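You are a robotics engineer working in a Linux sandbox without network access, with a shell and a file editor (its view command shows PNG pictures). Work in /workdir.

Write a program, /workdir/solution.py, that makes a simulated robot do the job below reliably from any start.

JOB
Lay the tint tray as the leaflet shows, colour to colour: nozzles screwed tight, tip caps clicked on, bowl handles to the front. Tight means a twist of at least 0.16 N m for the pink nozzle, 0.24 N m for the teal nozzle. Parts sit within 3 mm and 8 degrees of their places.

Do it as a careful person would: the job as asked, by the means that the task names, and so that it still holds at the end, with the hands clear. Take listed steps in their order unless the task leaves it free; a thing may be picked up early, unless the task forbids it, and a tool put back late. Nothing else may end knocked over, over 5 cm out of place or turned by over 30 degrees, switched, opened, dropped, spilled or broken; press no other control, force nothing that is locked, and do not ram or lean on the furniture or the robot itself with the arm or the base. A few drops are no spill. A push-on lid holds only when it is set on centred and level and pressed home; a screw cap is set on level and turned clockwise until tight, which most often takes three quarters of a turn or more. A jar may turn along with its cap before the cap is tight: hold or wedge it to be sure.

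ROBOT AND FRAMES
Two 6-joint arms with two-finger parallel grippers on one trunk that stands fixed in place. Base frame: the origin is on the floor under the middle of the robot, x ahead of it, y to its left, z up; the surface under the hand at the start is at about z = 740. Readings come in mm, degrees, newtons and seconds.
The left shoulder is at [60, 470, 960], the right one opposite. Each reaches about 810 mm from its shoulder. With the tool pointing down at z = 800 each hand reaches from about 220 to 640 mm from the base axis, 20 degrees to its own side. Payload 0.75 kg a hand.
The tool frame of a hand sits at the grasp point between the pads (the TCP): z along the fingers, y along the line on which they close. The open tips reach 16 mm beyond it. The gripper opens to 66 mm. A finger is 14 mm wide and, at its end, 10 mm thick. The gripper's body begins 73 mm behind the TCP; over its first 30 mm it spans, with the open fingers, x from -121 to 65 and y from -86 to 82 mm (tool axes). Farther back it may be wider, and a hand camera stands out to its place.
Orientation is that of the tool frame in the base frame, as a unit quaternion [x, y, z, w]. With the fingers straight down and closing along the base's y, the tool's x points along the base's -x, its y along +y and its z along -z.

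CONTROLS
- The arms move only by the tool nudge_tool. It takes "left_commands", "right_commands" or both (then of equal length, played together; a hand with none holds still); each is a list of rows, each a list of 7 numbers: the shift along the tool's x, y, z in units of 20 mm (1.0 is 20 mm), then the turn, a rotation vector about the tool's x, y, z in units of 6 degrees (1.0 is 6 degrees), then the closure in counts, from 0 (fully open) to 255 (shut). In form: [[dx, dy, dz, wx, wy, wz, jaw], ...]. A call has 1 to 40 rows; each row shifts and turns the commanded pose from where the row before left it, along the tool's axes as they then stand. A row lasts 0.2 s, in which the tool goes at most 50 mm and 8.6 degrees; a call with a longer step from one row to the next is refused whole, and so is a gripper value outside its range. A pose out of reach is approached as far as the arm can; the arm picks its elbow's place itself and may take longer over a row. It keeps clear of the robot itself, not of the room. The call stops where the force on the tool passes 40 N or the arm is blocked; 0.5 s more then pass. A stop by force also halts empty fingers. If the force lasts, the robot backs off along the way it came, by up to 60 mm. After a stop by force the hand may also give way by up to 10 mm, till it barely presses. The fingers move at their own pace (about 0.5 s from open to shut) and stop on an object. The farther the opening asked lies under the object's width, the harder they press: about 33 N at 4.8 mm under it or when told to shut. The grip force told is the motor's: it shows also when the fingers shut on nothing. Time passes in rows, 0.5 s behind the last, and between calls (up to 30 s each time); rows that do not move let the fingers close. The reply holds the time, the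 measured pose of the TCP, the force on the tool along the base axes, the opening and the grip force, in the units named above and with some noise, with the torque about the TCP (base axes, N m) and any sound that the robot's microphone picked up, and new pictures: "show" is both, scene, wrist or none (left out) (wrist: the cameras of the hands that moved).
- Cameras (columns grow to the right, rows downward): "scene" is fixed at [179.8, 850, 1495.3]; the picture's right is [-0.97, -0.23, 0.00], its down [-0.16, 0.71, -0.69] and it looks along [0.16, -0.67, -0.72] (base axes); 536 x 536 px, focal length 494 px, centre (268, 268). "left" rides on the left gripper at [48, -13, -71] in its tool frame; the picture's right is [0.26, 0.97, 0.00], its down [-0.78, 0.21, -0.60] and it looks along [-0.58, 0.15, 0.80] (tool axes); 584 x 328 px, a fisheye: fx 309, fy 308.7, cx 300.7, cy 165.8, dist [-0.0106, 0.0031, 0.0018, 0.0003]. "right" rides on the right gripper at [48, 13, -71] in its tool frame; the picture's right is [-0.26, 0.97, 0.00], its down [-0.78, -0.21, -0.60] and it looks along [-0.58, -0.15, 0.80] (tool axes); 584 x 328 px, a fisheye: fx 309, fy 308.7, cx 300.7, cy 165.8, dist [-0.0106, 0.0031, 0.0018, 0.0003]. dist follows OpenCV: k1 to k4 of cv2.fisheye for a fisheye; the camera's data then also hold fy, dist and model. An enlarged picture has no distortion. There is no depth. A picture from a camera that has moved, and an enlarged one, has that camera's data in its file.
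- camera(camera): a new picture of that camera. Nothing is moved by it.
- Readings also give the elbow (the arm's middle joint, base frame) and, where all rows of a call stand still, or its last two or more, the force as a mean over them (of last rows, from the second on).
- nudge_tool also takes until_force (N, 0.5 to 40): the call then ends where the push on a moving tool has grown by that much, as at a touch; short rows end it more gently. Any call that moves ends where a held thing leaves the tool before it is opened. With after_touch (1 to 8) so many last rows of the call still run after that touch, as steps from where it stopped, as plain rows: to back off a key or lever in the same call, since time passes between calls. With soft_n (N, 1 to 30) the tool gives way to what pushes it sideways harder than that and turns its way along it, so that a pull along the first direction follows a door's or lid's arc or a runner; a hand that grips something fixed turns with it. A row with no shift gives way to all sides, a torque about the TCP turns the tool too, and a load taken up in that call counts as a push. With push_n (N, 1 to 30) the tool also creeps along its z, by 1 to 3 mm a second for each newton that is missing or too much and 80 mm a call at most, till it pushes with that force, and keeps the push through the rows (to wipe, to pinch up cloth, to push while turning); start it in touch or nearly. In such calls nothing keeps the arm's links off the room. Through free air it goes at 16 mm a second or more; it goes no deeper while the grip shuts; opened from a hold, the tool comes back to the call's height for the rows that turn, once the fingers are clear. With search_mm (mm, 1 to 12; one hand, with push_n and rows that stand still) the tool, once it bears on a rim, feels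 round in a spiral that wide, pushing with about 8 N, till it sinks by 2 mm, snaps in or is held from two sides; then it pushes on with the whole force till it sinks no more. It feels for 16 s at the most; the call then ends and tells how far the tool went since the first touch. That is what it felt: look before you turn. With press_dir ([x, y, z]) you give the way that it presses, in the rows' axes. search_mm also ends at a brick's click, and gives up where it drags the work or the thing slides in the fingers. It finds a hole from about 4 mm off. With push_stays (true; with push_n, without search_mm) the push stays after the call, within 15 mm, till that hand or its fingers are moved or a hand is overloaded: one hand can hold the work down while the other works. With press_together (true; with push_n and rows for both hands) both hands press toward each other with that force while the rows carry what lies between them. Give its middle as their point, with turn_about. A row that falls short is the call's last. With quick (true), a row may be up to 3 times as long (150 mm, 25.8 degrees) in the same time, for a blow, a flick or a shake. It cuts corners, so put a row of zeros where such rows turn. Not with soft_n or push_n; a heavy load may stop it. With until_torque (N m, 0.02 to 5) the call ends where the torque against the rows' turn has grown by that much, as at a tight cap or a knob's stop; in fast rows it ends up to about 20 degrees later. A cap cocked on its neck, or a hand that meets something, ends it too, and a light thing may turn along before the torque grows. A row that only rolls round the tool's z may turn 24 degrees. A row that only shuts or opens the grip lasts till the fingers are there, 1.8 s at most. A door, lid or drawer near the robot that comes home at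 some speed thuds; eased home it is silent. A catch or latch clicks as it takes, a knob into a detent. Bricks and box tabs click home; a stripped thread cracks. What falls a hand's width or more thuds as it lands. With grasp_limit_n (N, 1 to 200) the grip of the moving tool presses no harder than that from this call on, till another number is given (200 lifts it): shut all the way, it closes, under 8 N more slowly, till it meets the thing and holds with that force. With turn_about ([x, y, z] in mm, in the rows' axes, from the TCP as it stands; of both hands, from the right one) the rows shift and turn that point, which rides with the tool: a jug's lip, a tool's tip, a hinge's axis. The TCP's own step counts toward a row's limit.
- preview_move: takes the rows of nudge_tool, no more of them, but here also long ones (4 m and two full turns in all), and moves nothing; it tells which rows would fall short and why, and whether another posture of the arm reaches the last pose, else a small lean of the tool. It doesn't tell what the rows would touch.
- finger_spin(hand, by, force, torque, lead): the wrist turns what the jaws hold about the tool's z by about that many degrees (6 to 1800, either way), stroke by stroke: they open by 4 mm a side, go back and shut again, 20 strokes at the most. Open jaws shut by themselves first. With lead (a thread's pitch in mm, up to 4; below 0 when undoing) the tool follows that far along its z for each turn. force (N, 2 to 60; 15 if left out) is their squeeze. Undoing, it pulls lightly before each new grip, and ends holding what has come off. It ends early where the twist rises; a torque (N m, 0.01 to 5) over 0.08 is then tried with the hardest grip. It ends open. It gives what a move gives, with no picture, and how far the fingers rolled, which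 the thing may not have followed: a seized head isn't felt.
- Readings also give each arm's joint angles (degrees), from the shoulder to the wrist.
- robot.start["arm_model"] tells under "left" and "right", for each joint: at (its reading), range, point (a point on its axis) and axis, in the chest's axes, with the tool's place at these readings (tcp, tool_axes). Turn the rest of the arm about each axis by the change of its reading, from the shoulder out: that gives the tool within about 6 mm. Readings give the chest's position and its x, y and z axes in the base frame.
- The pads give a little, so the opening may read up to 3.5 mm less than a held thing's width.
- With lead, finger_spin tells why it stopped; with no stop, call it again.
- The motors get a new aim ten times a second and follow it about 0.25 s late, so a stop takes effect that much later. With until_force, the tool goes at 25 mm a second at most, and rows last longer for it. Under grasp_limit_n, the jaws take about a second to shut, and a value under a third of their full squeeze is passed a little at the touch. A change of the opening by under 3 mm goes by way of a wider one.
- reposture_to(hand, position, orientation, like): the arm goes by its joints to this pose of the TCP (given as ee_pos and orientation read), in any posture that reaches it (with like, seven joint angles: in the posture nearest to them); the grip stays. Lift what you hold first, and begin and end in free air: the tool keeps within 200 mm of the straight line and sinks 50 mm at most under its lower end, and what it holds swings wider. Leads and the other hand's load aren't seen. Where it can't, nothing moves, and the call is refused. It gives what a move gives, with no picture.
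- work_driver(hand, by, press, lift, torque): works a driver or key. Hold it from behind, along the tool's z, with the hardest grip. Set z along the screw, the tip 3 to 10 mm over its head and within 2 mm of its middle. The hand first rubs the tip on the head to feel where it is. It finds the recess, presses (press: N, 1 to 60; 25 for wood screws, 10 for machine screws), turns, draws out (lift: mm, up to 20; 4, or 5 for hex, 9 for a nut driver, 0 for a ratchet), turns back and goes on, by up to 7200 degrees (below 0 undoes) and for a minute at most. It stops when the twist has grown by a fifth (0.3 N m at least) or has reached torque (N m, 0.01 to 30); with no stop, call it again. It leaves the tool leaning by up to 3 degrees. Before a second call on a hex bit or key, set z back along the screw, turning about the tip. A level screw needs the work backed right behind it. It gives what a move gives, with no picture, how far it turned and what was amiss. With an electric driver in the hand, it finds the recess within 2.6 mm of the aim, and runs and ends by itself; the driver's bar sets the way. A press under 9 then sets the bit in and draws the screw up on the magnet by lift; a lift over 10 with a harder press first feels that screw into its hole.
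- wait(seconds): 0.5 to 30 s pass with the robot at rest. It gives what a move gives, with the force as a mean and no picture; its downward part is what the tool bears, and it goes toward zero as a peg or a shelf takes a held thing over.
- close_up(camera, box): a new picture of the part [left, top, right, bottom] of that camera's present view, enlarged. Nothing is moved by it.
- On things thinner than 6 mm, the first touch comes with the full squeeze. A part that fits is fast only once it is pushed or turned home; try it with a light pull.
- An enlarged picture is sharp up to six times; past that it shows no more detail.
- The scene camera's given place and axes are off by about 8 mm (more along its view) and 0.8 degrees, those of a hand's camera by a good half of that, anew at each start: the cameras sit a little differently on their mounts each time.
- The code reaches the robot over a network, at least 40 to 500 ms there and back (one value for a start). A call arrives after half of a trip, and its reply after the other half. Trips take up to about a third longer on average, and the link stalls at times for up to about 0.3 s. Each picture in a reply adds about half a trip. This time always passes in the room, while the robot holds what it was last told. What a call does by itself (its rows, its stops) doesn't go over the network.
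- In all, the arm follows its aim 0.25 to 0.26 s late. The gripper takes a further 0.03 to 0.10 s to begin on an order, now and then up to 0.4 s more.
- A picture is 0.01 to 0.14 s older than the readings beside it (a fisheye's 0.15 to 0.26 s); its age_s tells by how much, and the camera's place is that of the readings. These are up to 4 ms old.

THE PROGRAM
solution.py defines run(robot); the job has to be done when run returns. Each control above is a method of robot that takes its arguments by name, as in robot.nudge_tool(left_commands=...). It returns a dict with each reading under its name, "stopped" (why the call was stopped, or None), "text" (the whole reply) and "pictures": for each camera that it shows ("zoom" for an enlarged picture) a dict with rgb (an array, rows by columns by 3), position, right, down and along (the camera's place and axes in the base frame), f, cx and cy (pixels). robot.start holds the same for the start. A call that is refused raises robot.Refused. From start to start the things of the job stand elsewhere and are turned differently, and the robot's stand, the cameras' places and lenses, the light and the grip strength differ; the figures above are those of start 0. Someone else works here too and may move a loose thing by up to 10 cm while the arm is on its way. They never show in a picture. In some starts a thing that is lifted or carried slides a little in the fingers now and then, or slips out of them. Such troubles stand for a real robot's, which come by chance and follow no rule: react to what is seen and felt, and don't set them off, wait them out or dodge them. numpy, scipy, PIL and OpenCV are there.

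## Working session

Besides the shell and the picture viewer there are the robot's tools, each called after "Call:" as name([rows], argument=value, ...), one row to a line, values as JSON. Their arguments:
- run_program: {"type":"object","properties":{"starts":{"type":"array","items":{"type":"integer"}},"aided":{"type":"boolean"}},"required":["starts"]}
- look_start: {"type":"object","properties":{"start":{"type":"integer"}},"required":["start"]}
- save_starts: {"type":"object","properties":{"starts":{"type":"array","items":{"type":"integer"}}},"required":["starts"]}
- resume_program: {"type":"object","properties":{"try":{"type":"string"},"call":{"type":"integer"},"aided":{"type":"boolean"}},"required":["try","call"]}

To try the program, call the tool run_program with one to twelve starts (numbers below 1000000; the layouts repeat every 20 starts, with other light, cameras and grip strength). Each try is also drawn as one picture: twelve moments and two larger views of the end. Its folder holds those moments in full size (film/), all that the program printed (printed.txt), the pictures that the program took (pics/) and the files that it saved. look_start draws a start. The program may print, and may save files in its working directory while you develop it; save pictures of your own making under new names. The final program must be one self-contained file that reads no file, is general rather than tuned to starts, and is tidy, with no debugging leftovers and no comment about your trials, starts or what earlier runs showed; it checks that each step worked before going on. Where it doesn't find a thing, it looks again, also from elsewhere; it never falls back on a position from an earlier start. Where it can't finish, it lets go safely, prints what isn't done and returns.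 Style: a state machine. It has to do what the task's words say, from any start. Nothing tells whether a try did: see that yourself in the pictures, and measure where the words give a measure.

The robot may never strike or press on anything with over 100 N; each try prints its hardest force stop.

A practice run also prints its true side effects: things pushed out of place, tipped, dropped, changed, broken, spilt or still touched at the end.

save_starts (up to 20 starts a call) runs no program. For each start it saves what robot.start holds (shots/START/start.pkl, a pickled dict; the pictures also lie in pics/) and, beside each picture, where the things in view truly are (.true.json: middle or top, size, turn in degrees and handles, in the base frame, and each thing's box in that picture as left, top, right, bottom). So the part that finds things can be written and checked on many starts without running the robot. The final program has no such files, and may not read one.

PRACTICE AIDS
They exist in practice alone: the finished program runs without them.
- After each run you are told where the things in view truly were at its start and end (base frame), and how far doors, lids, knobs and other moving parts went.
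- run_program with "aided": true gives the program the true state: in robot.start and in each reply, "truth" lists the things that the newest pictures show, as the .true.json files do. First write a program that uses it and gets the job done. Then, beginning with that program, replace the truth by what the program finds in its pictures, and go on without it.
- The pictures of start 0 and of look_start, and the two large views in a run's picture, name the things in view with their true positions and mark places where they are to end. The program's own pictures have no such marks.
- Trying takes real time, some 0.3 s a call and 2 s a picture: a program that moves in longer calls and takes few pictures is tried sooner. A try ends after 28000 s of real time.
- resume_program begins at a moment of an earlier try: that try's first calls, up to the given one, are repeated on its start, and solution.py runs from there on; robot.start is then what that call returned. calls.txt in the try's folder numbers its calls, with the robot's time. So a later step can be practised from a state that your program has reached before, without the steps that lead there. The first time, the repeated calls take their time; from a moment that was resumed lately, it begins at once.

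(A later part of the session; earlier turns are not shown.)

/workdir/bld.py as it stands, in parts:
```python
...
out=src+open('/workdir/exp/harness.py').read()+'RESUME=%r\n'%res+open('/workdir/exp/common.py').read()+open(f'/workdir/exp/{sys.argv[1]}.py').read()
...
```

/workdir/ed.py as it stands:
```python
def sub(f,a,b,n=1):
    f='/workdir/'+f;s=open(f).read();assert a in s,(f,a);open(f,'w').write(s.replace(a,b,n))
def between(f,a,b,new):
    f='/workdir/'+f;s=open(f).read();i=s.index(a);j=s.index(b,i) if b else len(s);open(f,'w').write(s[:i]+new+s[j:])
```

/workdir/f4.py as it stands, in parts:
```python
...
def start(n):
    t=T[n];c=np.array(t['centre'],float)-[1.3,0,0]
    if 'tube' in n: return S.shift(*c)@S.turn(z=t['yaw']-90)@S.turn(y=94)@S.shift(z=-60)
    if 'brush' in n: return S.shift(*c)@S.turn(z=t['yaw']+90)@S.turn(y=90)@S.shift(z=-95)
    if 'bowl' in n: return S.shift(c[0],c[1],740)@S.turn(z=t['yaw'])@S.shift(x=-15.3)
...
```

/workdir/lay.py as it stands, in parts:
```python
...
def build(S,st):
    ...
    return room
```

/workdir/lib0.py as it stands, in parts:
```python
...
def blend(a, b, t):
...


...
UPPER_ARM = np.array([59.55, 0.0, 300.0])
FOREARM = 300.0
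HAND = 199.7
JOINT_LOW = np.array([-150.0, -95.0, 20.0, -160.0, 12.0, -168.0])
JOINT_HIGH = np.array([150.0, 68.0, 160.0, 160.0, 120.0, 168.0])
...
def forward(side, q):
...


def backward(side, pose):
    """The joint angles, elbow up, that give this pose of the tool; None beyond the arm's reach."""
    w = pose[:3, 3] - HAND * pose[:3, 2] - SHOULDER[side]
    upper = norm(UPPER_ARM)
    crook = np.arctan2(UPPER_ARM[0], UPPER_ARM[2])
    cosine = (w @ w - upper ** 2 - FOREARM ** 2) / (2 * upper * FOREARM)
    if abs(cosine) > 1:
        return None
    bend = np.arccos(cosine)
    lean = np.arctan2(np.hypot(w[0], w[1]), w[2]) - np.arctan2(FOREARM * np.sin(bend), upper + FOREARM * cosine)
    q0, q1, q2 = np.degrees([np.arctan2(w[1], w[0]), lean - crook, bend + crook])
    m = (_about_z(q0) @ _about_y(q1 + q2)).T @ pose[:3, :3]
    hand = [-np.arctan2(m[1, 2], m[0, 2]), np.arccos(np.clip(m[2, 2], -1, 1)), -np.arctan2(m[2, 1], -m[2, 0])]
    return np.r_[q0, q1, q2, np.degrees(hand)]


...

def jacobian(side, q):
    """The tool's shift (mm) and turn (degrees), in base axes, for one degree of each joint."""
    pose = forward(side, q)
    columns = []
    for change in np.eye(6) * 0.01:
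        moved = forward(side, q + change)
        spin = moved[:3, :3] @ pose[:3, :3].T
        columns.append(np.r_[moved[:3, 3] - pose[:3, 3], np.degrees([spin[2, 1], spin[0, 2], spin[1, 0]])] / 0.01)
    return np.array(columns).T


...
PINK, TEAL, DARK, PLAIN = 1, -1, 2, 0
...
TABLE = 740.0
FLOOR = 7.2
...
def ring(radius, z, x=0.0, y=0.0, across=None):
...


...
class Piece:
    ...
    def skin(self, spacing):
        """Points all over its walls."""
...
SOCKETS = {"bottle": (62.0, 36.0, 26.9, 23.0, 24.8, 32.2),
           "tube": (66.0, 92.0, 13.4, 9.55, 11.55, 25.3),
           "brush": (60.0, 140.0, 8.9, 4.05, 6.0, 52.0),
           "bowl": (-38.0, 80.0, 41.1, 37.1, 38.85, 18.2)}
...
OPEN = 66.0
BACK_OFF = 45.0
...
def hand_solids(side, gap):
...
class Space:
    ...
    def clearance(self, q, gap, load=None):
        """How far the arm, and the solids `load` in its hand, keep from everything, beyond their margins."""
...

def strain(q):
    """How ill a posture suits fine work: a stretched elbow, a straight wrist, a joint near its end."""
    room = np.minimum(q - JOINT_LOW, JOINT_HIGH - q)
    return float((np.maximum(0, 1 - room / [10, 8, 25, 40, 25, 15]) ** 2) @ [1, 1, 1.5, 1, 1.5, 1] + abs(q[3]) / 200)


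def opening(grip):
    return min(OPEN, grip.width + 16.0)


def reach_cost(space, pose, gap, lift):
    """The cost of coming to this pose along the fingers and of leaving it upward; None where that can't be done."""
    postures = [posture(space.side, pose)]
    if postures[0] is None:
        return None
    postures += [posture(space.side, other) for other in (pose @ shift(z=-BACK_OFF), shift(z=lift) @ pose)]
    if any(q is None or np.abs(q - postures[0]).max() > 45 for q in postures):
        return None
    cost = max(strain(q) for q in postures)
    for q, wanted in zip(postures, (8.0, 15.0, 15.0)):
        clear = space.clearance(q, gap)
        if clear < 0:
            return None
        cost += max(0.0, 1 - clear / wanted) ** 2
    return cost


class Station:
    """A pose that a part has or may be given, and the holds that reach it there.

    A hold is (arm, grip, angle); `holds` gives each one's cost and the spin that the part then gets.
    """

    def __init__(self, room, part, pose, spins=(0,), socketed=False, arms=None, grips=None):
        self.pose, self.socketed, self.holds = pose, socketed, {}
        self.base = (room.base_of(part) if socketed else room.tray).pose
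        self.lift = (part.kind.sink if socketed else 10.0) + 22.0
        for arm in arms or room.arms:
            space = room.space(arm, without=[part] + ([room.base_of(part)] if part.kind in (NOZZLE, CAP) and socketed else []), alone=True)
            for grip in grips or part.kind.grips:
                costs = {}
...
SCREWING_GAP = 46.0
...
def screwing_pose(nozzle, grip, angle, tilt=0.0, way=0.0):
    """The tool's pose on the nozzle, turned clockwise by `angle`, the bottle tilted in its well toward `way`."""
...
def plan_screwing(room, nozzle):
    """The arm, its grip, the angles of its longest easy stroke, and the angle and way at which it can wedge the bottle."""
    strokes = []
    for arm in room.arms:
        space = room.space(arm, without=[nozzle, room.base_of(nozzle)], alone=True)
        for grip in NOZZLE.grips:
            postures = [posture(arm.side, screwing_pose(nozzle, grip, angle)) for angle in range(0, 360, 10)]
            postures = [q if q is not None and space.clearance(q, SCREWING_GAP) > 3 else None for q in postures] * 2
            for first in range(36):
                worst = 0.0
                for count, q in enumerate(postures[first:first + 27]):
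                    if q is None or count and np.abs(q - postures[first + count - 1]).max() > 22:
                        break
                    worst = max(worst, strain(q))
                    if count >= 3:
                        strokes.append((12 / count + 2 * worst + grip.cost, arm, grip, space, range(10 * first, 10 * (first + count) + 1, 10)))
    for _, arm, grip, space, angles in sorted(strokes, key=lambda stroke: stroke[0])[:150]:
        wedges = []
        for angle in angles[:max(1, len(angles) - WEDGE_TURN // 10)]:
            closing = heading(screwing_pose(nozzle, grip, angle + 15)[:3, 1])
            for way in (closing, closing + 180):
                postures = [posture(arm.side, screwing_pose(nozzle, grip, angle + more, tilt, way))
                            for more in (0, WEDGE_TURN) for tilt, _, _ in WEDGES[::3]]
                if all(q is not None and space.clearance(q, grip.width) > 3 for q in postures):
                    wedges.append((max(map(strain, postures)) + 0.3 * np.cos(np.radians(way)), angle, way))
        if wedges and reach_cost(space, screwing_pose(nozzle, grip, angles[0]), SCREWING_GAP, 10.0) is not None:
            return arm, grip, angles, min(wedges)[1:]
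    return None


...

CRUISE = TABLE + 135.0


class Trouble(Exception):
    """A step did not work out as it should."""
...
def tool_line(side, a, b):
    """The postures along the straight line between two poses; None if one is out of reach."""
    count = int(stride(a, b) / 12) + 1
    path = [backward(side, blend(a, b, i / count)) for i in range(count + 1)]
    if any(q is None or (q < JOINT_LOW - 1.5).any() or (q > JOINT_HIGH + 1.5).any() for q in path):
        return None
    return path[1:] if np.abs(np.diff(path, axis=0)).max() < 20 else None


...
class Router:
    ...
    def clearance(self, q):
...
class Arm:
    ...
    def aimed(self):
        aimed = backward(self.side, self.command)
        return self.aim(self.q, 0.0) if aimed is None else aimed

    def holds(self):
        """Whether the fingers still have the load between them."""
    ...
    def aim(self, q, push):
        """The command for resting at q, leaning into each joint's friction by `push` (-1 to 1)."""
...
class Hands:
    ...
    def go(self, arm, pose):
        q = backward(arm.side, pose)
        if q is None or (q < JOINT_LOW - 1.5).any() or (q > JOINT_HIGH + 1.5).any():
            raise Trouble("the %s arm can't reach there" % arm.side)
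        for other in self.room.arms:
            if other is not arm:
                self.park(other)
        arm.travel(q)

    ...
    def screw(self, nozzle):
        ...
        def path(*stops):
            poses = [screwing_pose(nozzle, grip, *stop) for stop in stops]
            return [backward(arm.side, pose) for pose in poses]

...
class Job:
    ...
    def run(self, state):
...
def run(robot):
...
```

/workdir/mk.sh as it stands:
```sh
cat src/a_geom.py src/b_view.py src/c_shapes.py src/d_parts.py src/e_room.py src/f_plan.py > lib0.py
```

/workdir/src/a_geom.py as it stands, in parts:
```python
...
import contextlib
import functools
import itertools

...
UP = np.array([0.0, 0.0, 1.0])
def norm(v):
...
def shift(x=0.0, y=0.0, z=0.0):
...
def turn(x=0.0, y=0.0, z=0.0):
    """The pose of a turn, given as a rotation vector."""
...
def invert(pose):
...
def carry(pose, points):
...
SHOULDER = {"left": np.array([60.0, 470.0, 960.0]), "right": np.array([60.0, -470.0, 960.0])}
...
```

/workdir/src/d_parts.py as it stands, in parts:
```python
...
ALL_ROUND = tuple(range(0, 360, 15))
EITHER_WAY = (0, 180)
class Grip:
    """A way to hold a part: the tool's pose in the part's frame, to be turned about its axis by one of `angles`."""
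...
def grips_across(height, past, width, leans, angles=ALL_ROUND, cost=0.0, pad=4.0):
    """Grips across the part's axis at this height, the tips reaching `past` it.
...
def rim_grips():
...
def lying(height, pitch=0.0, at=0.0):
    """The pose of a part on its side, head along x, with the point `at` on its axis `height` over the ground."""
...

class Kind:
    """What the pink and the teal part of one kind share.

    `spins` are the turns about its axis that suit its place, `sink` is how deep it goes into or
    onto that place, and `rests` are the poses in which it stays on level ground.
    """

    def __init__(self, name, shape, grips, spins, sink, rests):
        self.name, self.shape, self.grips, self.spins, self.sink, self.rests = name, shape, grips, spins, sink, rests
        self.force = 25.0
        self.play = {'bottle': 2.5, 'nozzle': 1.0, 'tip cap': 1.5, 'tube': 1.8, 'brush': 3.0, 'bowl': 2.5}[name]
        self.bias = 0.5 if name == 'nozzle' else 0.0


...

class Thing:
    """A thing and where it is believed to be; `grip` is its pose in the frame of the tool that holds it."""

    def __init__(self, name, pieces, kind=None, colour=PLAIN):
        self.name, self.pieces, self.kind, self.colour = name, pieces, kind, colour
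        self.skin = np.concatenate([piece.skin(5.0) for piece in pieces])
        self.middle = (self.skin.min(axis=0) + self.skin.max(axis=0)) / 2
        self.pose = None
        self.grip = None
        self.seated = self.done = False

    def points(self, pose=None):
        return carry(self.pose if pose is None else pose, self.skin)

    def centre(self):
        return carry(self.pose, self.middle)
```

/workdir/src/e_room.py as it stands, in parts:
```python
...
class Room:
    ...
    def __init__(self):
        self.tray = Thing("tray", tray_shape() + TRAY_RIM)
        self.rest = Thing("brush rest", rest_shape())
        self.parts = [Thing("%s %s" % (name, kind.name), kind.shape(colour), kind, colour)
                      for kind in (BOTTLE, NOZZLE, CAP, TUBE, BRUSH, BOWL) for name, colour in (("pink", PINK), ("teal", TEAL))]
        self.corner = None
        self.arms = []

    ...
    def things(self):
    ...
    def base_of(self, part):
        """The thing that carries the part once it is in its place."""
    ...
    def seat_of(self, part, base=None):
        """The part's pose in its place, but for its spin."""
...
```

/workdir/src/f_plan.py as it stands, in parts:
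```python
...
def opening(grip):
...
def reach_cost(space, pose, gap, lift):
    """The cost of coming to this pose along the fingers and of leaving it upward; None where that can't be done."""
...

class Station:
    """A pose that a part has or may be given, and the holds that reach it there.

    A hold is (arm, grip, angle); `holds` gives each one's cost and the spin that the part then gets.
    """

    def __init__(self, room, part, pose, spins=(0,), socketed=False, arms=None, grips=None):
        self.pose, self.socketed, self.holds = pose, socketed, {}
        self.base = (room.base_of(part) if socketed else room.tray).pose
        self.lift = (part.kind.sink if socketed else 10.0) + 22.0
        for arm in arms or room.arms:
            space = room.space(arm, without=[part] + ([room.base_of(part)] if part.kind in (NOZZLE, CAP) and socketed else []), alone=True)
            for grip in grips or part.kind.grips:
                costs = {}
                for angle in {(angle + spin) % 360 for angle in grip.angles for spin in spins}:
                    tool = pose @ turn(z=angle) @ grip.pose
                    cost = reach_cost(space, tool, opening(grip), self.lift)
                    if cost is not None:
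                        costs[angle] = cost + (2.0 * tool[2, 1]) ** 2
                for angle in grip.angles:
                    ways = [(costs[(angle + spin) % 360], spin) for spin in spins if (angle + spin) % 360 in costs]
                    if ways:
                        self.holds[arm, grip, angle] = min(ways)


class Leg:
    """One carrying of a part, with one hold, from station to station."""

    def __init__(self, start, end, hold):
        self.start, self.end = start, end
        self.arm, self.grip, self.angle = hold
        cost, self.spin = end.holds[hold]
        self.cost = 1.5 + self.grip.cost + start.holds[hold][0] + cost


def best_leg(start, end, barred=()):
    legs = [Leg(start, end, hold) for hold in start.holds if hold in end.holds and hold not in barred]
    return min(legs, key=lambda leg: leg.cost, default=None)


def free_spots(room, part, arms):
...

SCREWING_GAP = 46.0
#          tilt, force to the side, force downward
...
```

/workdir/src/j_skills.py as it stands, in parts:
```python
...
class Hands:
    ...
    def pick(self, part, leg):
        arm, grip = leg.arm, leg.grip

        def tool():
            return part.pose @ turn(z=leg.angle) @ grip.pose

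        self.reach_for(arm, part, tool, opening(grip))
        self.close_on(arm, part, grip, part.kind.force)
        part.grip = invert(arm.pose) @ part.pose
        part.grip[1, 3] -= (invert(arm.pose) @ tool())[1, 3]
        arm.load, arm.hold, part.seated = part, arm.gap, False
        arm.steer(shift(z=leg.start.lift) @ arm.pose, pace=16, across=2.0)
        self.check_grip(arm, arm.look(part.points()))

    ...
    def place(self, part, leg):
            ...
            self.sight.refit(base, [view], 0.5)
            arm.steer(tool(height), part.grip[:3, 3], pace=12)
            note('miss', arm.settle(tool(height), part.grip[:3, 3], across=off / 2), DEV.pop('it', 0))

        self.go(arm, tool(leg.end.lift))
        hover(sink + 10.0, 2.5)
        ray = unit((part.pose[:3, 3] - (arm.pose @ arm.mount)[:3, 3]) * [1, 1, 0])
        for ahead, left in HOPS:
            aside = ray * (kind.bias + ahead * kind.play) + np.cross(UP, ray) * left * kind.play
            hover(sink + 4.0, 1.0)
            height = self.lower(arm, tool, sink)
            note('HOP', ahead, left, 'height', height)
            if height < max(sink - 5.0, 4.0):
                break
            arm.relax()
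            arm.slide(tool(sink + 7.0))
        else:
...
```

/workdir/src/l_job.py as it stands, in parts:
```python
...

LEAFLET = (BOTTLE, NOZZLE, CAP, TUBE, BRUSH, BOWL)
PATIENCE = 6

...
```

```bash
cd /workdir && export OMP_NUM_THREADS=1 OPENBLAS_NUM_THREADS=1; python - <<'E'
from ed import *
between('src/f_plan.py','class Station:','SCREWING_GAP =','''class Station:
    """A pose that a part has or may be given, and the holds that reach it there.

    A hold is (arm, grip, angle); `holds` gives each one's cost and the spin that the part then gets.
    """

    def __init__(self, room, part, pose, grips, spins=(0,), socketed=False, cost=0.0):
        self.pose, self.socketed, self.cost, self.holds = pose, socketed, cost, {}
        self.base = (room.base_of(part) if socketed else room.tray).pose
        self.lift = (part.kind.sink if socketed else 10.0) + 22.0
        for arm in room.arms:
            space = room.space(arm, without=[part] + [room.base_of(part)] * (part.kind in (NOZZLE, CAP) and socketed), alone=True)
            for grip in grips:
                costs = {}
                for angle in {(angle + spin) % 360 for angle in grip.angles for spin in spins}:
                    tool = pose @ turn(z=angle) @ grip.pose
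                    cost = reach_cost(space, tool, opening(grip), self.lift) if tool[2, 2] < 0.1 and abs(tool[2, 1]) < 0.65 else None
                    if cost is not None:
                        costs[angle] = cost + (2.0 * tool[2, 1]) ** 2
                for angle in grip.angles:
                    ways = [(costs[(angle + spin) % 360], spin) for spin in spins if (angle + spin) % 360 in costs]
                    if ways:
                        self.holds[arm, grip, angle] = min(ways)


class Leg:
    """One carrying of a part, with one hold, from station to station; `cost` is that of the whole way on."""

    def __init__(self, start, end, hold, cost):
        self.start, self.end, self.hold, self.cost = start, end, hold, cost
        self.arm, self.grip, self.angle = hold
        self.spin = end.holds[hold][1]


def cheapest_legs(stations, ends, penalties):
    """For each station the first leg of the cheapest way to one of the `ends`, which maps them to their own costs."""
    legs = {}
    for _ in range(4):
        arrivals = {}
        for end, cost in list(ends.items()) + [(station, leg.cost) for station, leg in legs.items()]:
            for hold, (price, _) in end.holds.items():
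                if hold not in arrivals or cost + price + end.cost < arrivals[hold][0]:
                    arrivals[hold] = cost + price + end.cost, end
        for station in stations:
            costs = {hold: 1.5 + hold[1].cost + penalties.get(hold, 0.0) + price + arrivals[hold][0]
                     for hold, (price, _) in station.holds.items() if hold in arrivals}
            if costs:
                hold = min(costs, key=costs.get)
                legs[station] = Leg(station, arrivals[hold][1], hold, costs[hold])
    return legs


class Planner:
    """Plans a part's way to its place, by way of stopovers where one hold won't do."""

    def __init__(self, room, part):
        self.room, self.part, self.grips = room, part, list(part.kind.grips)
        self.near = cKDTree(np.concatenate([thing.points() for thing in room.things() if thing is not part]))
        holder = next((arm for arm in room.arms if arm.load is part), None)
        self.start = self.station(part.pose, socketed=part.seated)
        if holder:
            self.grips.append(Grip(invert(part.grip), holder.gap, (0,), 0.0))
            self.start.holds = {(holder, self.grips[-1], 0): (0.0, 0)}
        self.goal = self.station(room.seat_of(part), part.kind.spins, socketed=True)
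        self.stations = [self.start]

    def station(self, pose, spins=(0,), socketed=False, cost=0.0):
        return Station(self.room, self.part, pose, self.grips, spins, socketed, cost)

    def clear(self, pose):
        """How far the part would be from the other things."""
        return self.near.query(carry(pose, self.part.skin[::5]), distance_upper_bound=40.0)[0].min().clip(0, 40)

    def stopovers(self, arms):
        """Stations at which the part can be put down for a moment, the surest and the handiest for these arms first."""
        kind, tray = self.part.kind, self.room.tray.pose
        if kind.perch is not None:
            x, y, _, _, _, top = SOCKETS["bowl"]
            for colour in (self.part.colour, -self.part.colour):
                seat = self.room.seat_of(self.room.part(kind, colour))
                if self.clear(seat @ shift(z=kind.sink + 15)) > 8:
                    yield from (self.station(seat @ turn(z=spin), EITHER_WAY, True, 0.3) for spin in range(0, 180, 15))
                for yaw in range(0, 360, 20):
                    pose = tray @ shift(x, y * colour, top) @ turn(z=yaw) @ kind.perch
                    if self.clear(shift(z=12) @ pose) > 8:
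                        yield self.station(pose, EITHER_WAY)
        spots, chosen = [], []
        for x, y, yaw in itertools.product(range(-110, 230, 15), range(-360, 400, 15), range(0, 360, 360 if kind in ROUND else 30)):
            pose = tray @ shift(x, y, FLOOR * (abs(x) < 100 and abs(y) < 165)) @ turn(z=yaw) @ kind.rests[-1 if kind is BRUSH else 0]
            clear = self.clear(pose)
            if clear > 8 and (carry(pose, self.part.skin[::11])[:, :2] > self.room.corner + 20).all():
                far = [norm(carry(pose, self.part.middle)[:2] - SHOULDER[arm.side][:2]) for arm in arms]
                spots.append((max(np.abs(np.subtract(far, 430)).max(), 60) - 3 * clear, pose))
        for _, pose in sorted(spots, key=lambda spot: spot[0]):
            if all(norm((pose - other)[:3] @ np.r_[self.part.middle, 1]) > 40 or norm((pose - other)[:3, :3]) > 0.3 for other in chosen):
                chosen.append(pose)
                yield self.station(pose, {TUBE: EITHER_WAY, BRUSH: EITHER_WAY, BOWL: (0,)}.get(kind, ALL_ROUND), cost=0.3)

    def legs(self):
        """The first leg of the cheapest way from each station, with as many stopovers tried as are worth it."""
        ends = [station for station in (self.start, self.goal) if station.holds]
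        more = self.stopovers({min(station.holds, key=station.holds.get)[0] for station in ends})
        while True:
            legs = cheapest_legs(self.stations, {self.goal: 0.0}, self.part.penalties)
            count = len(self.stations)
            if len(ends) < 2 or count > 240 or self.start in legs and legs[self.start].cost < 5.0 + count / 15:
                return legs
            self.stations += itertools.islice(more, 12)
            if len(self.stations) == count:
                return legs

    def first_leg(self):
        return self.legs().get(self.start)


@contextlib.contextmanager
def as_if_laid(room, parts):
    """Lets the room be, for a while, as it will be with these parts in their places."""
    before = [(part.pose, part.seated) for part in parts]
    for part in parts:
        if not part.done:
            part.pose, part.seated = room.seat_of(part) @ turn(z=part.kind.spins[0]), True
    try:
        yield
    finally:
        for part, (pose, seated) in zip(parts, before):
            part.pose, part.seated = pose, seated


def cost_of(leg):
    return leg.cost if leg else 40.0


def best_first(room, parts):
    """Of the two parts of one step, that which had better go first."""
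    def cost(order):
        with as_if_laid(room, order[:1]):
            second = cost_of(Planner(room, order[1]).first_leg())
        return 1.2 * cost_of(Planner(room, order[0]).first_leg()) + second

    return min(itertools.permutations(parts), key=cost)[0] if len(parts) > 1 else parts[0]


def plan_ahead(room, part):
    """A leg that puts the part by, where the parts that go in before it would hem it in; None if there is no need."""
    with as_if_laid(room, [other for other in room.parts if LEAFLET.index(other.kind) < LEAFLET.index(part.kind)]):
        later = Planner(room, part)
        staying = cost_of(later.first_leg())
        if staying < 7.5:
            return None
        later.stations += itertools.islice(later.stopovers(room.arms), max(0, 120 - len(later.stations)))
        legs = cheapest_legs(later.stations, {later.goal: 0.0}, part.penalties)
    now = Planner(room, part)
    ends = {now.station(station.pose, EITHER_WAY, cost=station.cost): leg.cost for station, leg in legs.items()
            if not station.socketed and station is not later.start and now.clear(shift(z=12) @ station.pose) > 8}
    leg = cheapest_legs([now.start] + list(ends), ends, part.penalties).get(now.start)
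    return leg if cost_of(leg) < staying - 1.0 else None


''')
sub('src/l_job.py','LEAFLET = (BOTTLE, NOZZLE, CAP, TUBE, BRUSH, BOWL)\n','')
f='src/d_parts.py'
between(f,'class Kind:','class Thing:','''@dataclasses.dataclass(eq=False)
class Kind:
    """What the pink and the teal part of one kind share."""

    name: str
    shape: object
    grips: list
    spins: tuple  # the turns about its axis that suit its place
    sink: float  # how deep it goes into or onto its place
    play: float  # by how much it may miss its place and still go in
    rests: list  # the poses in which it stays on level ground
    perch: object = None  # the pose in which it lies across a bowl's ring


UPRIGHT = np.eye(4)
SIDELONG = (55, 65, 75, 90, 105, 120, 135, -60, -75, -90, -105, -120, -135)
ASKEW = (0, 15, 165, 180, 195, 345)
BOTTLE = Kind("bottle", bottle_shape,
              grips_across(72, 11, 44, (0, 15, 30, 45) + SIDELONG) + grips_across(72, 11, 44, (-15,), cost=0.6)
              + grips_across(107, 5, 23, (45, 55, 65, 75, -60, -75), cost=2.0),
              ALL_ROUND, 25, 2.5, [UPRIGHT, lying(22, at=60)])
NOZZLE = Kind("nozzle", nozzle_shape,
              grips_across(10.5, 8, 31, (-15, 0, 15, 30), pad=2.5) + grips_across(11.5, 6, 31, (40, 50), cost=0.3)
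              + grips_across(9, 7, 31, SIDELONG, cost=0.6),
              ALL_ROUND, 14, 1.0, [UPRIGHT, lying(15.5, at=15), lying(15.5, 23, at=17)])
CAP = Kind("tip cap", cap_shape,
           grips_across(11, 7, 12, (-15, 0, 15, 30, 40, 50)) + grips_across(9, 5, 12, (135, 150, 165), cost=0.6)
           + grips_across(10, 3.5, 12, (65, 75, 90, 105, 120, -60, -75, -90, -120), cost=0.6),
           ALL_ROUND, 12, 1.5, [UPRIGHT, lying(6, at=9), shift(z=18) @ turn(x=180)])
TUBE = Kind("tube", tube_shape,
            grips_across(52, 7, 28, SIDELONG, EITHER_WAY, 0.1) + grips_across(66, 6, 30, SIDELONG[:4], EITHER_WAY, 0.2)
            + grips_across(45, 3.5, 27, SIDELONG, ASKEW, 0.7) + grips_across(98, 10, 34, (0, 15, 30, 45), EITHER_WAY)
            + grips_across(11, 4, 18, (60, 75, 90, 105, 120, -60, -75, -90, -105, -120), cost=1.0),
            (90, 270), 18, 1.8, [lying(10.3, 5, at=60)], lying(8.6, 6.4, at=60))
BRUSH = Kind("brush", brush_shape,
             grips_across(96, 6.5, 6.7, SIDELONG) + grips_across(96, 1.8, 6.7, (60, 75, 90, -75), EITHER_WAY, 0.8)
             + grips_across(157, 8, 39, (0, 15, 30, 45), EITHER_WAY) + grips_across(120, 6.5, 11.5, SIDELONG, EITHER_WAY, 0.3)
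             + grips_across(40, 6.5, 6.7, SIDELONG, ASKEW, 1.0),
             EITHER_WAY, 45, 3.0, [lying(13.5, at=107), lying(3.4, at=107)], lying(3.4, at=107))
BOWL = Kind("bowl", bowl_shape, rim_grips(), (180,), 11, 2.5, [UPRIGHT])
ROUND = (BOTTLE, NOZZLE, CAP)
LEAFLET = (BOTTLE, NOZZLE, CAP, TUBE, BRUSH, BOWL)


''')
sub(f,'        self.seated = self.done = False\n','        self.seated = self.done = False\n        self.penalties = collections.Counter()\n')
sub('src/a_geom.py','import functools\n','import dataclasses\nimport functools\n')
sub('src/e_room.py','for kind in (BOTTLE, NOZZLE, CAP, TUBE, BRUSH, BOWL) for name','for kind in LEAFLET for name')
sub('src/j_skills.py','part.kind.force','25.0')
sub('src/j_skills.py','ray * (kind.bias + ahead * kind.play) + np.cross(UP, ray) * left * kind.play','(ray * (ahead + 0.4 * (kind is NOZZLE)) + np.cross(UP, ray) * left) * kind.play')
E
cat > p1.py <<'E'
import sys,time,os,numpy as np,lib0 as S
from lay import *
import dbg
WHY=os.environ.get('WHY','').split(',');ONLY=os.environ.get('ONLY')
def show(room,p,l):
    m=S.carry(S.invert(room.tray.pose)@l.end.pose,p.middle)
    return '%s%d%s'%(l.arm.side[0],p.kind.grips.index(l.grip),'' if 0 else '>s' if l.end.socketed else '>%d,%d,%d'%tuple(m))
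def put(p,l): p.pose=l.end.pose@S.turn(z=l.spin);p.seated=l.end.socketed
for st in map(int,sys.argv[1:]):
    room=build(S,st);t=time.time();out=[]
    for p in room.parts:
        if p.kind is S.BRUSH and (not ONLY or 'brush' in ONLY):
            for k in range(3):
                l=S.plan_ahead(room,p)
                if not l: break
                out.append('[%s %s %.0f]'%(p.name[0],show(room,p,l),l.cost));put(p,l)
    for kind in S.LEAFLET:
        todo=[p for p in room.parts if p.kind is kind];skip=ONLY and kind.name not in ONLY;skip or out.append('|'+kind.name[:3])
        while todo:
            p=todo[0] if skip else S.best_first(room,todo);todo.remove(p)
            if p.name in WHY: print(p.name,'here',p.centre().round());dbg.station(S,room,p,p.pose);os.environ.get('GOAL') and dbg.station(S,room,p,room.seat_of(p),p.kind.spins,True)
            if not skip:
                P=S.Planner(room,p);legs=P.legs();l=legs.get(P.start);w=[]
                c='%.1f'%l.cost if l else 'FAIL(%d,%d)'%(len(P.start.holds),len(P.goal.holds))
                while l: w.append(l);l=legs.get(l.end) if len(w)<5 else None
                out.append(p.name[0]+':'+c+('('+' '.join(show(room,p,l) for l in w)+')' if len(w)>1 else ''))
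            p.pose=room.seat_of(p)@S.turn(z=p.kind.spins[0]);p.seated=p.done=True
    print(st,*out,'%.0fs'%(time.time()-t),flush=True)
E
python bld.py final; time (seq 0 19 | xargs -P2 -n1 python p1.py)
```

```text
0 |bot t:2.0 p:2.6 |noz p:2.3 t:3.3 |tip p:2.1 t:3.1 |tub t:8.7(l4>-37,80,26 l13>s l30>s) p:11.1(l42>-38,80,26 l13>s) |bru t:3.7 p:6.4(l2>s l17>s) |bow p:2.3 t:2.6 218s
1 |bot t:2.5 p:9.8(r23>-50,0,64 l0>s) |noz p:4.4 t:2.8 |tip t:2.7 p:4.5(r1>-20,-135,16 l2>s) |tub t:6.0(r3>-38,-80,26 r0>s) p:6.0(r16>-38,-80,26 l0>s) |bru t:3.0 p:7.2(l6>-40,91,21 l2>s) |bow t:2.2 p:2.3 271s
2 |bot p:3.4 t:2.0 |noz t:2.4 p:3.0 |tip p:2.5 t:2.6 |tub t:7.4(r11>-37,-80,26 r13>s) p:7.7(r5>-38,80,26 l14>s) |bru t:3.6 p:5.5(l3>s l17>s) |bow p:2.2 t:2.5 148s
3 [p l5>-31,90,21 6] |bot p:2.9 t:2.0 |noz t:2.4 p:3.1 |tip t:2.3 p:2.7 |tub p:7.0(r16>-37,-80,26 l15>s) t:8.1(r42>-37,-80,26 r17>s) |bru p:2.9 t:FAIL(0,68) |bow p:2.2 t:2.4 222s
4 |bot t:2.4 p:4.6 |noz t:2.3 p:2.3 |tip p:2.0 t:2.6 |tub p:8.1(l37>-37,-80,26 l14>s) t:8.3(l9>-38,-80,26 l0>s l30>s) |bru t:3.8 p:4.6(l2>s l17>s) |bow t:2.4 p:2.5 148s
Still running in the background as job /tmp/bash_jobs.1000/bee5716ce831 (pid 6475).
```

```bash
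cd /workdir && kill -- -$(cat /tmp/bash_jobs.1000/bee5716ce831/pid); tail -n +6 /tmp/bash_jobs.1000/bee5716ce831/stdout; export OMP_NUM_THREADS=1 OPENBLAS_NUM_THREADS=1; python - <<'E'
import lib0 as S,numpy as np,time,cProfile,pstats
from lay import *
room=build(S,2);print([(t.name,len(t.skin)) for t in room.things()][::2], len(S.hand_solids('left',30.).faces),len(S.hand_solids('left',30.).points))
p=room.part(S.BRUSH,1)
cProfile.run('s=S.Station(room,p,room.seat_of(p),p.kind.grips,(0,180),True)','/tmp/pr');pstats.Stats('/tmp/pr').sort_stats('cumtime').print_stats(12)
E
```

```text
[('tray', 3482), ('pink bottle', 776), ('pink nozzle', 201), ('pink tip cap', 47), ('pink tube', 447), ('pink brush', 428), ('pink bowl', 886)] 56 362
Mon Dec 21 13:05:00 2026    /tmp/pr

         130811 function calls in 0.573 seconds

   Ordered by: cumulative time
   List reduced from 177 to 12 due to restriction <12>

   ncalls  tottime  percall  cumtime  percall filename:lineno(function)
        1    0.000    0.000    0.573    0.573 {built-in method builtins.exec}
        1    0.000    0.000    0.572    0.572 <string>:1(<module>)
        1    0.011    0.011    0.572    0.572 /workdir/lib0.py:857(__init__)
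      480    0.005    0.000    0.513    0.001 /workdir/lib0.py:834(reach_cost)
      296    0.085    0.000    0.403    0.001 /workdir/lib0.py:802(clearance)
      766    0.003    0.000    0.091    0.000 /workdir/lib0.py:141(posture)
     4835    0.090    0.000    0.090    0.000 {method 'reduce' of 'numpy.ufunc' objects}
      766    0.037    0.000    0.082    0.000 /workdir/lib0.py:125(backward)
     1285    0.001    0.000    0.064    0.000 {method 'all' of 'numpy.ndarray' objects}
        6    0.000    0.000    0.058    0.010 /workdir/lib0.py:692(hand_solids)
```

```bash
cd /workdir && export OMP_NUM_THREADS=1 OPENBLAS_NUM_THREADS=1; python - <<'E'
from ed import *
between('src/a_geom.py','def backward(','def jacobian(','''def postures_for(side, poses):
    """The joint angles, elbow up, that give these poses of the tool; not numbers beyond the arm's reach."""
    x, y, z = np.moveaxis(poses[..., :3, 3] - HAND * poses[..., :3, 2] - SHOULDER[side], -1, 0)
    upper, crook = norm(UPPER_ARM), np.arctan2(UPPER_ARM[0], UPPER_ARM[2])
    cosine = (x * x + y * y + z * z - upper ** 2 - FOREARM ** 2) / (2 * upper * FOREARM)
    bend = np.arccos(np.where(np.abs(cosine) < 1, cosine, np.nan))
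    waist, lean = np.arctan2(y, x), np.arctan2(np.hypot(x, y), z) - np.arctan2(FOREARM * np.sin(bend), upper + FOREARM * cosine)
    ahead, left, up = np.moveaxis(poses[..., :3, :3], (-2, -1), (0, 1))
    ahead, left = np.cos(waist) * ahead + np.sin(waist) * left, np.cos(waist) * left - np.sin(waist) * ahead
    ahead, along = np.cos(lean + bend) * ahead - np.sin(lean + bend) * up, np.sin(lean + bend) * ahead + np.cos(lean + bend) * up
    hand = [-np.arctan2(left[2], ahead[2]), np.arctan2(np.hypot(left[2], ahead[2]), along[2]), -np.arctan2(along[1], -along[0])]
    return np.degrees(np.stack([waist, lean - crook, bend + crook] + hand, axis=-1))


def within_range(q, slack=0.0):
    """Whether postures are well inside the joints' ranges and away from singular ones."""
    return ((q > JOINT_LOW - slack) & (q < JOINT_HIGH + slack)).all(axis=-1)


def posture(side, pose, slack=0.0):
    q = postures_for(side, pose)
    return q if within_range(q, slack) else None


''')
f='src/g_arm.py'
between(f,'    path = [backward(side, blend(a, b','    return path[1:] if','''    path = postures_for(side, np.array([blend(a, b, i / count) for i in range(count + 1)]))
''')
sub(f,'return path[1:] if np.abs(np.diff(path, axis=0)).max() < 20 else None','return list(path[1:]) if within_range(path, SLACK).all() and np.abs(np.diff(path, axis=0)).max() < 20 else None')
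sub(f,'CRUISE = TABLE + 135.0\n','CRUISE = TABLE + 135.0\nSLACK = 3.0\n')
sub(f,'''        aimed = backward(self.side, self.command)
        return self.aim(self.q, 0.0) if aimed is None else aimed''','''        aimed = postures_for(self.side, self.command)
        return self.aim(self.q, 0.0) if np.isnan(aimed).any() else aimed''')
f='src/j_skills.py'
sub(f,'''        q = backward(arm.side, pose)
        if q is None or (q < JOINT_LOW - 1.5).any() or (q > JOINT_HIGH + 1.5).any():''','''        q = posture(arm.side, pose, SLACK)
        if q is None:''')
sub(f,'''            poses = [screwing_pose(nozzle, grip, *stop) for stop in stops]
            return [backward(arm.side, pose) for pose in poses]''','''            postures = postures_for(arm.side, np.array([screwing_pose(nozzle, grip, *stop) for stop in stops]))
            if not within_range(postures, SLACK).all():
                raise Trouble("the %s arm can't turn so far" % arm.side)
            return list(postures)''')
between('src/f_plan.py','def strain(','@contextlib.contextmanager','''def strain(q):
    """How ill a posture suits fine work: a stretched elbow, a straight wrist, a joint near its end."""
    room = np.minimum(q - JOINT_LOW, JOINT_HIGH - q)
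    return (np.maximum(0, 1 - room / [10, 8, 25, 40, 25, 15]) ** 2) @ [1, 1, 1.5, 1, 1.5, 1] + np.abs(q[..., 3]) / 200


def opening(grip):
    return min(OPEN, grip.width + 16.0)


def approach(side, poses, lift):
    """The postures at these poses, before them along the fingers and above them."""
    return postures_for(side, np.stack([poses, poses @ shift(z=-BACK_OFF), shift(z=lift) @ poses]))


def posture_cost(postures):
    fine = (within_range(postures) & (np.abs(postures - postures[0]).max(axis=-1) < 45)).all(axis=0)
    return np.where(fine, strain(postures).max(axis=0), np.inf)


def crowding_cost(space, postures, gap):
    cost = 0.0
    for q, wanted in zip(postures, (8.0, 15.0, 15.0)):
        clear = space.clearance(q, gap)
        if clear < 0:
            return np.inf
        cost += max(0.0, 1 - clear / wanted) ** 2
    return cost


@dataclasses.dataclass(eq=False)
class Station:
    """A pose that a part has or may be given."""

    pose: np.ndarray
    lift: float
    socketed: bool = False
    cost: float = 0.0
    final: bool = False


@dataclasses.dataclass
class Leg:
    """One carrying of a part: `angle` turns the grip about its axis at the start, `spin` turns the part at the end."""

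    start: Station
    end: Station
    arm: object
    grip: Grip
    angle: float
    spin: float
    cost: float


class Planner:
    """Plans a part's way to its place, by way of stopovers where one hold won't do.

    A hold is an arm, a grip and an angle; its twins take the part alike, since it is symmetric.
    `costs` holds the cost of each twin of each hold at each station: at first that of the posture
    alone, and the crowding as well once a cheapest way has led over it.
    """

    def __init__(self, room, part):
        self.room, self.part, kind = room, part, part.kind
        self.twins = np.arange(0, 360, kind.period)
        holder = next((arm for arm in room.arms if arm.load is part), None)
        grips = kind.grips + ([Grip(invert(part.grip), holder.gap, (0,), 0.0)] if holder else [])
        self.holds = [(arm, grip, angle) for arm in room.arms for grip in grips for angle in grip.angles if angle < kind.period]
        self.tools = np.array([[turn(z=angle + twin) @ grip.pose for twin in self.twins] for _, grip, angle in self.holds])
        self.fees = np.array([1.5 + grip.cost + part.penalties[arm, grip] for arm, grip, _ in self.holds])
        self.near = cKDTree(np.concatenate([thing.points() for thing in room.things() if thing is not part]))
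        self.spaces = {(arm, socketed): room.space(arm, [part] + [room.base_of(part)] * (kind in (NOZZLE, CAP) and socketed), True)
                       for arm in room.arms for socketed in (False, True)}
        self.stations, self.costs, self.checked = [], np.zeros((0,) + self.tools.shape[:2]), set()
        self.add([self.station(part.pose, part.seated), self.station(room.seat_of(part) @ turn(z=kind.spin), True, final=True)])
        if holder:
            held = next(k for k, hold in enumerate(self.holds) if hold[:2] == (holder, grips[-1]))
            self.costs[0] = np.inf
            self.costs[0, held, 0] = 0.0
            self.checked.add((0, held, 0))
        for index, hold, twin in np.argwhere(np.isfinite(self.costs)):
            self.check(index, hold, twin)

    def station(self, pose, socketed=False, **more):
        return Station(pose, 22.0 + (self.part.kind.sink if socketed else 10.0), socketed, **more)

    def add(self, stations):
        costs = np.full((len(stations),) + self.tools.shape[:2], np.inf)
        sides = np.array([arm.side for arm, _, _ in self.holds])
        for table, station in zip(costs, stations):
            tools = station.pose @ self.tools
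            for side in SHOULDER:
                fit = (sides == side)[:, None] & (tools[..., 2, 2] < 0.1) & (np.abs(tools[..., 2, 1]) < 0.65)
                table[fit] = posture_cost(approach(side, tools[fit], station.lift)) + (2.0 * tools[fit][:, 2, 1]) ** 2
        self.stations, self.costs = self.stations + stations, np.r_[self.costs, costs]

    def check(self, index, hold, twin):
        """Adds the crowding to one cost; tells whether that had not been done before."""
        if (index, hold, twin) in self.checked:
            return False
        station, (arm, grip, _) = self.stations[index], self.holds[hold]
        postures = approach(arm.side, station.pose @ self.tools[hold, twin], station.lift)
        self.costs[index, hold, twin] += crowding_cost(self.spaces[arm, station.socketed], postures, opening(grip))
        self.checked.add((index, hold, twin))
        return True

    def way(self, ends, start=0):
        """The legs of the cheapest way to one of the stations, whose own costs are `ends`; and least costs from all."""
        arrival = np.array([station.cost for station in self.stations])
        prices = self.costs.min(axis=2)
        live = np.flatnonzero(np.isfinite(prices).sum(axis=0) > 1)
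        prices = prices[:, live]
        while len(live):
            to_go = ends
            for _ in range(4):
                onward = prices + (to_go + arrival)[:, None]
                through = prices + self.fees[live] + onward.min(axis=0)
                to_go = np.minimum(ends, through.min(axis=1))
            way, index, news = [], start, False
            while to_go[index] < ends[index]:
                column = through[index].argmin()
                hold, end = live[column], onward[:, column].argmin()
                first, last = self.costs[[index, end], hold].argmin(axis=1)
                arm, grip, angle = self.holds[hold]
                way.append(Leg(self.stations[index], self.stations[end], arm, grip, angle + self.twins[first],
                               self.twins[last] - self.twins[first], to_go[index]))
                news |= self.check(index, hold, first) | self.check(end, hold, last)
                prices[[index, end], column], index = self.costs[[index, end], hold].min(axis=1), end
            if not news:
                return way, to_go
        return [], ends

    def clear(self, pose):
        """How far the part would be from the other things."""
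        return min(self.near.query(carry(pose, self.part.skin[::7]), distance_upper_bound=40.0)[0].min(), 40.0)

    def perches(self):
        """Stopovers in the tray: in an empty socket, turned any way, or across a bowl's ring."""
        kind, (x, y, _, _, _, top) = self.part.kind, SOCKETS["bowl"]
        found = []
        for colour in (PINK, TEAL) if kind.perch is not None else ():
            seat = self.room.seat_of(self.room.part(kind, colour))
            if self.clear(seat @ shift(z=kind.sink + 15)) > 8:
                found += [self.station(seat @ turn(z=spin), True, cost=0.3) for spin in range(0, 180, 15)]
            poses = [self.room.tray.pose @ shift(x, y * colour, top) @ turn(z=yaw) @ kind.perch for yaw in range(0, 360, 15)]
            found += [self.station(pose) for pose in poses if self.clear(shift(z=12) @ pose) > 8]
        return found

    def spots(self, count=400):
        """Stopovers on level ground: those that are roomiest and handiest for the arms that matter."""
        part, kind, found = self.part, self.part.kind, []
        shoulders = [SHOULDER[self.holds[table.min(axis=1).argmin()][0].side] for table in self.costs[:2]]
        for x, y in itertools.product(range(-110, 230, 20), range(-360, 400, 20)):
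            ground = self.room.tray.pose @ shift(x, y, FLOOR * (abs(x) < 100 and abs(y) < 165))
            for yaw in range(0, 360, 360) if kind in ROUND else range((x + y) % 60 // 2, 360, 30):
                pose = ground @ turn(z=yaw) @ kind.rests[-1 if kind is BRUSH else 0]
                clear = self.clear(pose)
                if clear > 8 and (carry(pose, part.skin[::11])[:, :2] > self.room.corner + 20).all():
                    far = np.linalg.norm(carry(pose, part.middle)[:2] - np.array(shoulders)[:, :2], axis=1)
                    found.append((max(np.abs(far - 430).max(), 60) - 2 * clear, self.station(pose, cost=0.6 - clear / 80)))
        return [station for _, station in sorted(found, key=lambda spot: spot[0])[:count]]

    def ends(self):
        return np.array([0.0 if station.final else np.inf for station in self.stations])

    def way_to_place(self):
        """The legs to the part's place; none if there is no way."""
        way = self.way(self.ends())[0]
        for more, worth in ((self.perches, 4.5), (self.spots, 5.5 if self.part.kind in ROUND else 8.0)):
            if cost_of(way) > worth and np.isfinite(self.costs[:2]).any(axis=(1, 2)).all():
                self.add(more())
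                way = self.way(self.ends())[0]
        return way


''')
between('src/f_plan.py','def cost_of(','SCREWING_GAP =','''def cost_of(way):
    return way[0].cost if way else 40.0


def best_first(room, parts):
    """Of the two parts of one step, that which had better go first."""
    def cost(order):
        with as_if_laid(room, order[:1]):
            second = cost_of(Planner(room, order[1]).way_to_place())
        return 1.2 * cost_of(Planner(room, order[0]).way_to_place()) + second

    return min(itertools.permutations(parts), key=cost)[0] if len(parts) > 1 else parts[0]


def plan_ahead(room, part):
    """A way to put the part by, where the parts that go in before it would hem it in; none if there is no need."""
    now = Planner(room, part)
    with as_if_laid(room, [other for other in room.parts if LEAFLET.index(other.kind) < LEAFLET.index(part.kind)]):
        later = Planner(room, part)
        staying = cost_of(later.way_to_place())
        if staying < 7.5:
            return []
        later = Planner(room, part)
        stations = later.perches() + later.spots(150)
    now.add([station for station in stations if not station.socketed and now.clear(shift(z=12) @ station.pose) > 8])
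    later.add(now.stations[2:] + [station for station in stations if station.socketed])
    index = 0
    while True:
        least = later.way(later.ends(), index)[1][:len(now.stations)]
        way = now.way(np.r_[staying - 1.0, np.inf, least[2:]])[0]
        if not way or way[-1].end is now.stations[index]:
            return way
        index = now.stations.index(way[-1].end)


''')
f='src/f_plan.py'
sub(f,'turn(z=part.kind.spins[0])','turn(z=part.kind.spin)')
sub(f,'''        if wedges and reach_cost(space, screwing_pose(nozzle, grip, angles[0]), SCREWING_GAP, 10.0) is not None:''','''        postures = approach(arm.side, screwing_pose(nozzle, grip, angles[0]), 10.0)
        if wedges and np.isfinite(posture_cost(postures)) and np.isfinite(crowding_cost(space, postures, SCREWING_GAP)):''')
f='src/d_parts.py'
sub(f,'''    spins: tuple  # the turns about its axis that suit its place
''','''    period: int  # the least turn about its axis after which it is the same
    spin: float  # its turn in its place
''')
sub(f,'ALL_ROUND, 25, 2.5','15, 0, 25, 2.5');sub(f,'ALL_ROUND, 14, 1.0','15, 0, 14, 1.0');sub(f,'ALL_ROUND, 12, 1.5','15, 0, 12, 1.5')
sub(f,'(90, 270), 18','180, 90, 18');sub(f,'EITHER_WAY, 45, 3.0','180, 0, 45, 3.0');sub(f,'(180,), 11','360, 180, 11')
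sub('p1.py','''            for k in range(3):
                l=S.plan_ahead(room,p)
                if not l: break
''','''            for l in S.plan_ahead(room,p):
''')
sub('p1.py','''P=S.Planner(room,p);legs=P.legs();l=legs.get(P.start);w=[]''','''P=S.Planner(room,p);w=P.way_to_place()''')
sub('p1.py','''c='%.1f'%l.cost if l else 'FAIL(%d,%d)'%(len(P.start.holds),len(P.goal.holds))
                while l: w.append(l);l=legs.get(l.end) if len(w)<5 else None''','''c='%.1f'%w[0].cost if w else 'FAIL(%d,%d)'%tuple(np.isfinite(P.costs[:2]).sum(axis=(1,2)))''')
sub('p1.py','p.kind.spins[0]','p.kind.spin');sub('p1.py','p.kind.spins,True','range(p.kind.spin,360,p.kind.period),True')
E
grep -n "backward" src/*.py exp/*.py | head; python bld.py final; python - <<'E'
import lib0 as S,numpy as np
r=np.random.default_rng(0);q=r.uniform(S.JOINT_LOW,S.JOINT_HIGH,(200,6));q[:,1]=r.uniform(0,60,200);q[:,2]=r.uniform(20,100,200)
print(np.abs(S.postures_for('left',np.array([S.forward('left',x) for x in q]))-q).max())
E
time (seq 0 3 | xargs -P2 -n1 python p1.py)
```

```text
exp/e4.py:11:    print('after',backward(s,rd(r,s))-backward(s,C))
exp/e4.py:17:            q0=backward(s,st['C'])
exp/e4.py:22:        return r,backward(s,rd(r,s))
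exp/e4.py:25:        q=backward(s,P)
exp/e6.py:5:    def rd(r): return backward(side,frame(Rotation.from_quat(r[side+'_orientation']).as_matrix(),r[side+'_ee_pos']))
exp/e6.py:17:        q0=backward(side,S['cmd']);n=int(np.abs(q1-q0).max()/2.2)+1;Q=[q0+(q1-q0)*(i+1)/n for i in range(n)]
exp/e7.py:5:    def rd(r): return backward(side,frame(Rotation.from_quat(r[side+'_orientation']).as_matrix(),r[side+'_ee_pos']))
exp/x3.py:24:            qs=[backward(arm.side,blend(arm.pose,at(a0+a,z),k/4)) for k in(1,2,3,4)]
exp/x3.py:35:        arm.follow([backward(arm.side,at(a0+b,z)) for b in np.linspace(lo,hi,10)[1:]]);m=arm.settle(at(a0+a,centre[2]+max(0,5.5-.6*stroke)),foot,across=1.0,along=1.5)
exp/x8.py:7:    def go(goal,F,n=4): arm.follow([backward(arm.side,blend(arm.pose,goal,(k+1)/n)) for k in range(n)],extra=arm.pressure(F))
3.979039320256561e-13
1 |bot t:2.5 p:9.9(r23>-50,0,64 l0>s) |noz p:4.4 t:2.8 |tip t:2.7 p:4.3(r1>-69,-140,16 l1>s) |tub p:5.8(r3>-37,-80,26 l0>s) t:6.1(r3>-38,-80,26 r0>s) |bru t:3.0 p:7.1(l6>-37,91,21 l2>s) |bow t:2.2 p:2.3 51s
2 |bot p:3.4 t:2.0 |noz t:2.4 p:3.0 |tip p:2.5 t:2.6 |tub t:7.4(r11>-37,-80,26 r13>s) p:7.7(r5>-38,80,26 l14>s) |bru t:3.6 p:5.5(l3>s l17>s) |bow p:2.2 t:2.5 34s
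0 |bot t:2.0 p:2.6 |noz p:2.3 t:3.3 |tip p:2.1 t:3.1 |tub t:8.4(l21>209,380,10 l0>s l30>s) p:11.2(l42>-37,80,26 l14>s) |bru t:3.7 p:6.4(l2>s l17>s) |bow p:2.3 t:2.6 92s
3 [p l5>-29,88,21 6] |bot p:2.9 t:2.0 |noz t:2.4 p:3.1 |tip t:2.3 p:2.7 |tub p:6.7(r16>-37,-80,26 l15>s) t:7.7(r9>-37,-80,26 r17>s) |bru p:2.8 t:FAIL(0,35) |bow p:2.2 t:2.4 31s
real	1m58.542s
user	3m27.787s
sys	0m1.361s
```

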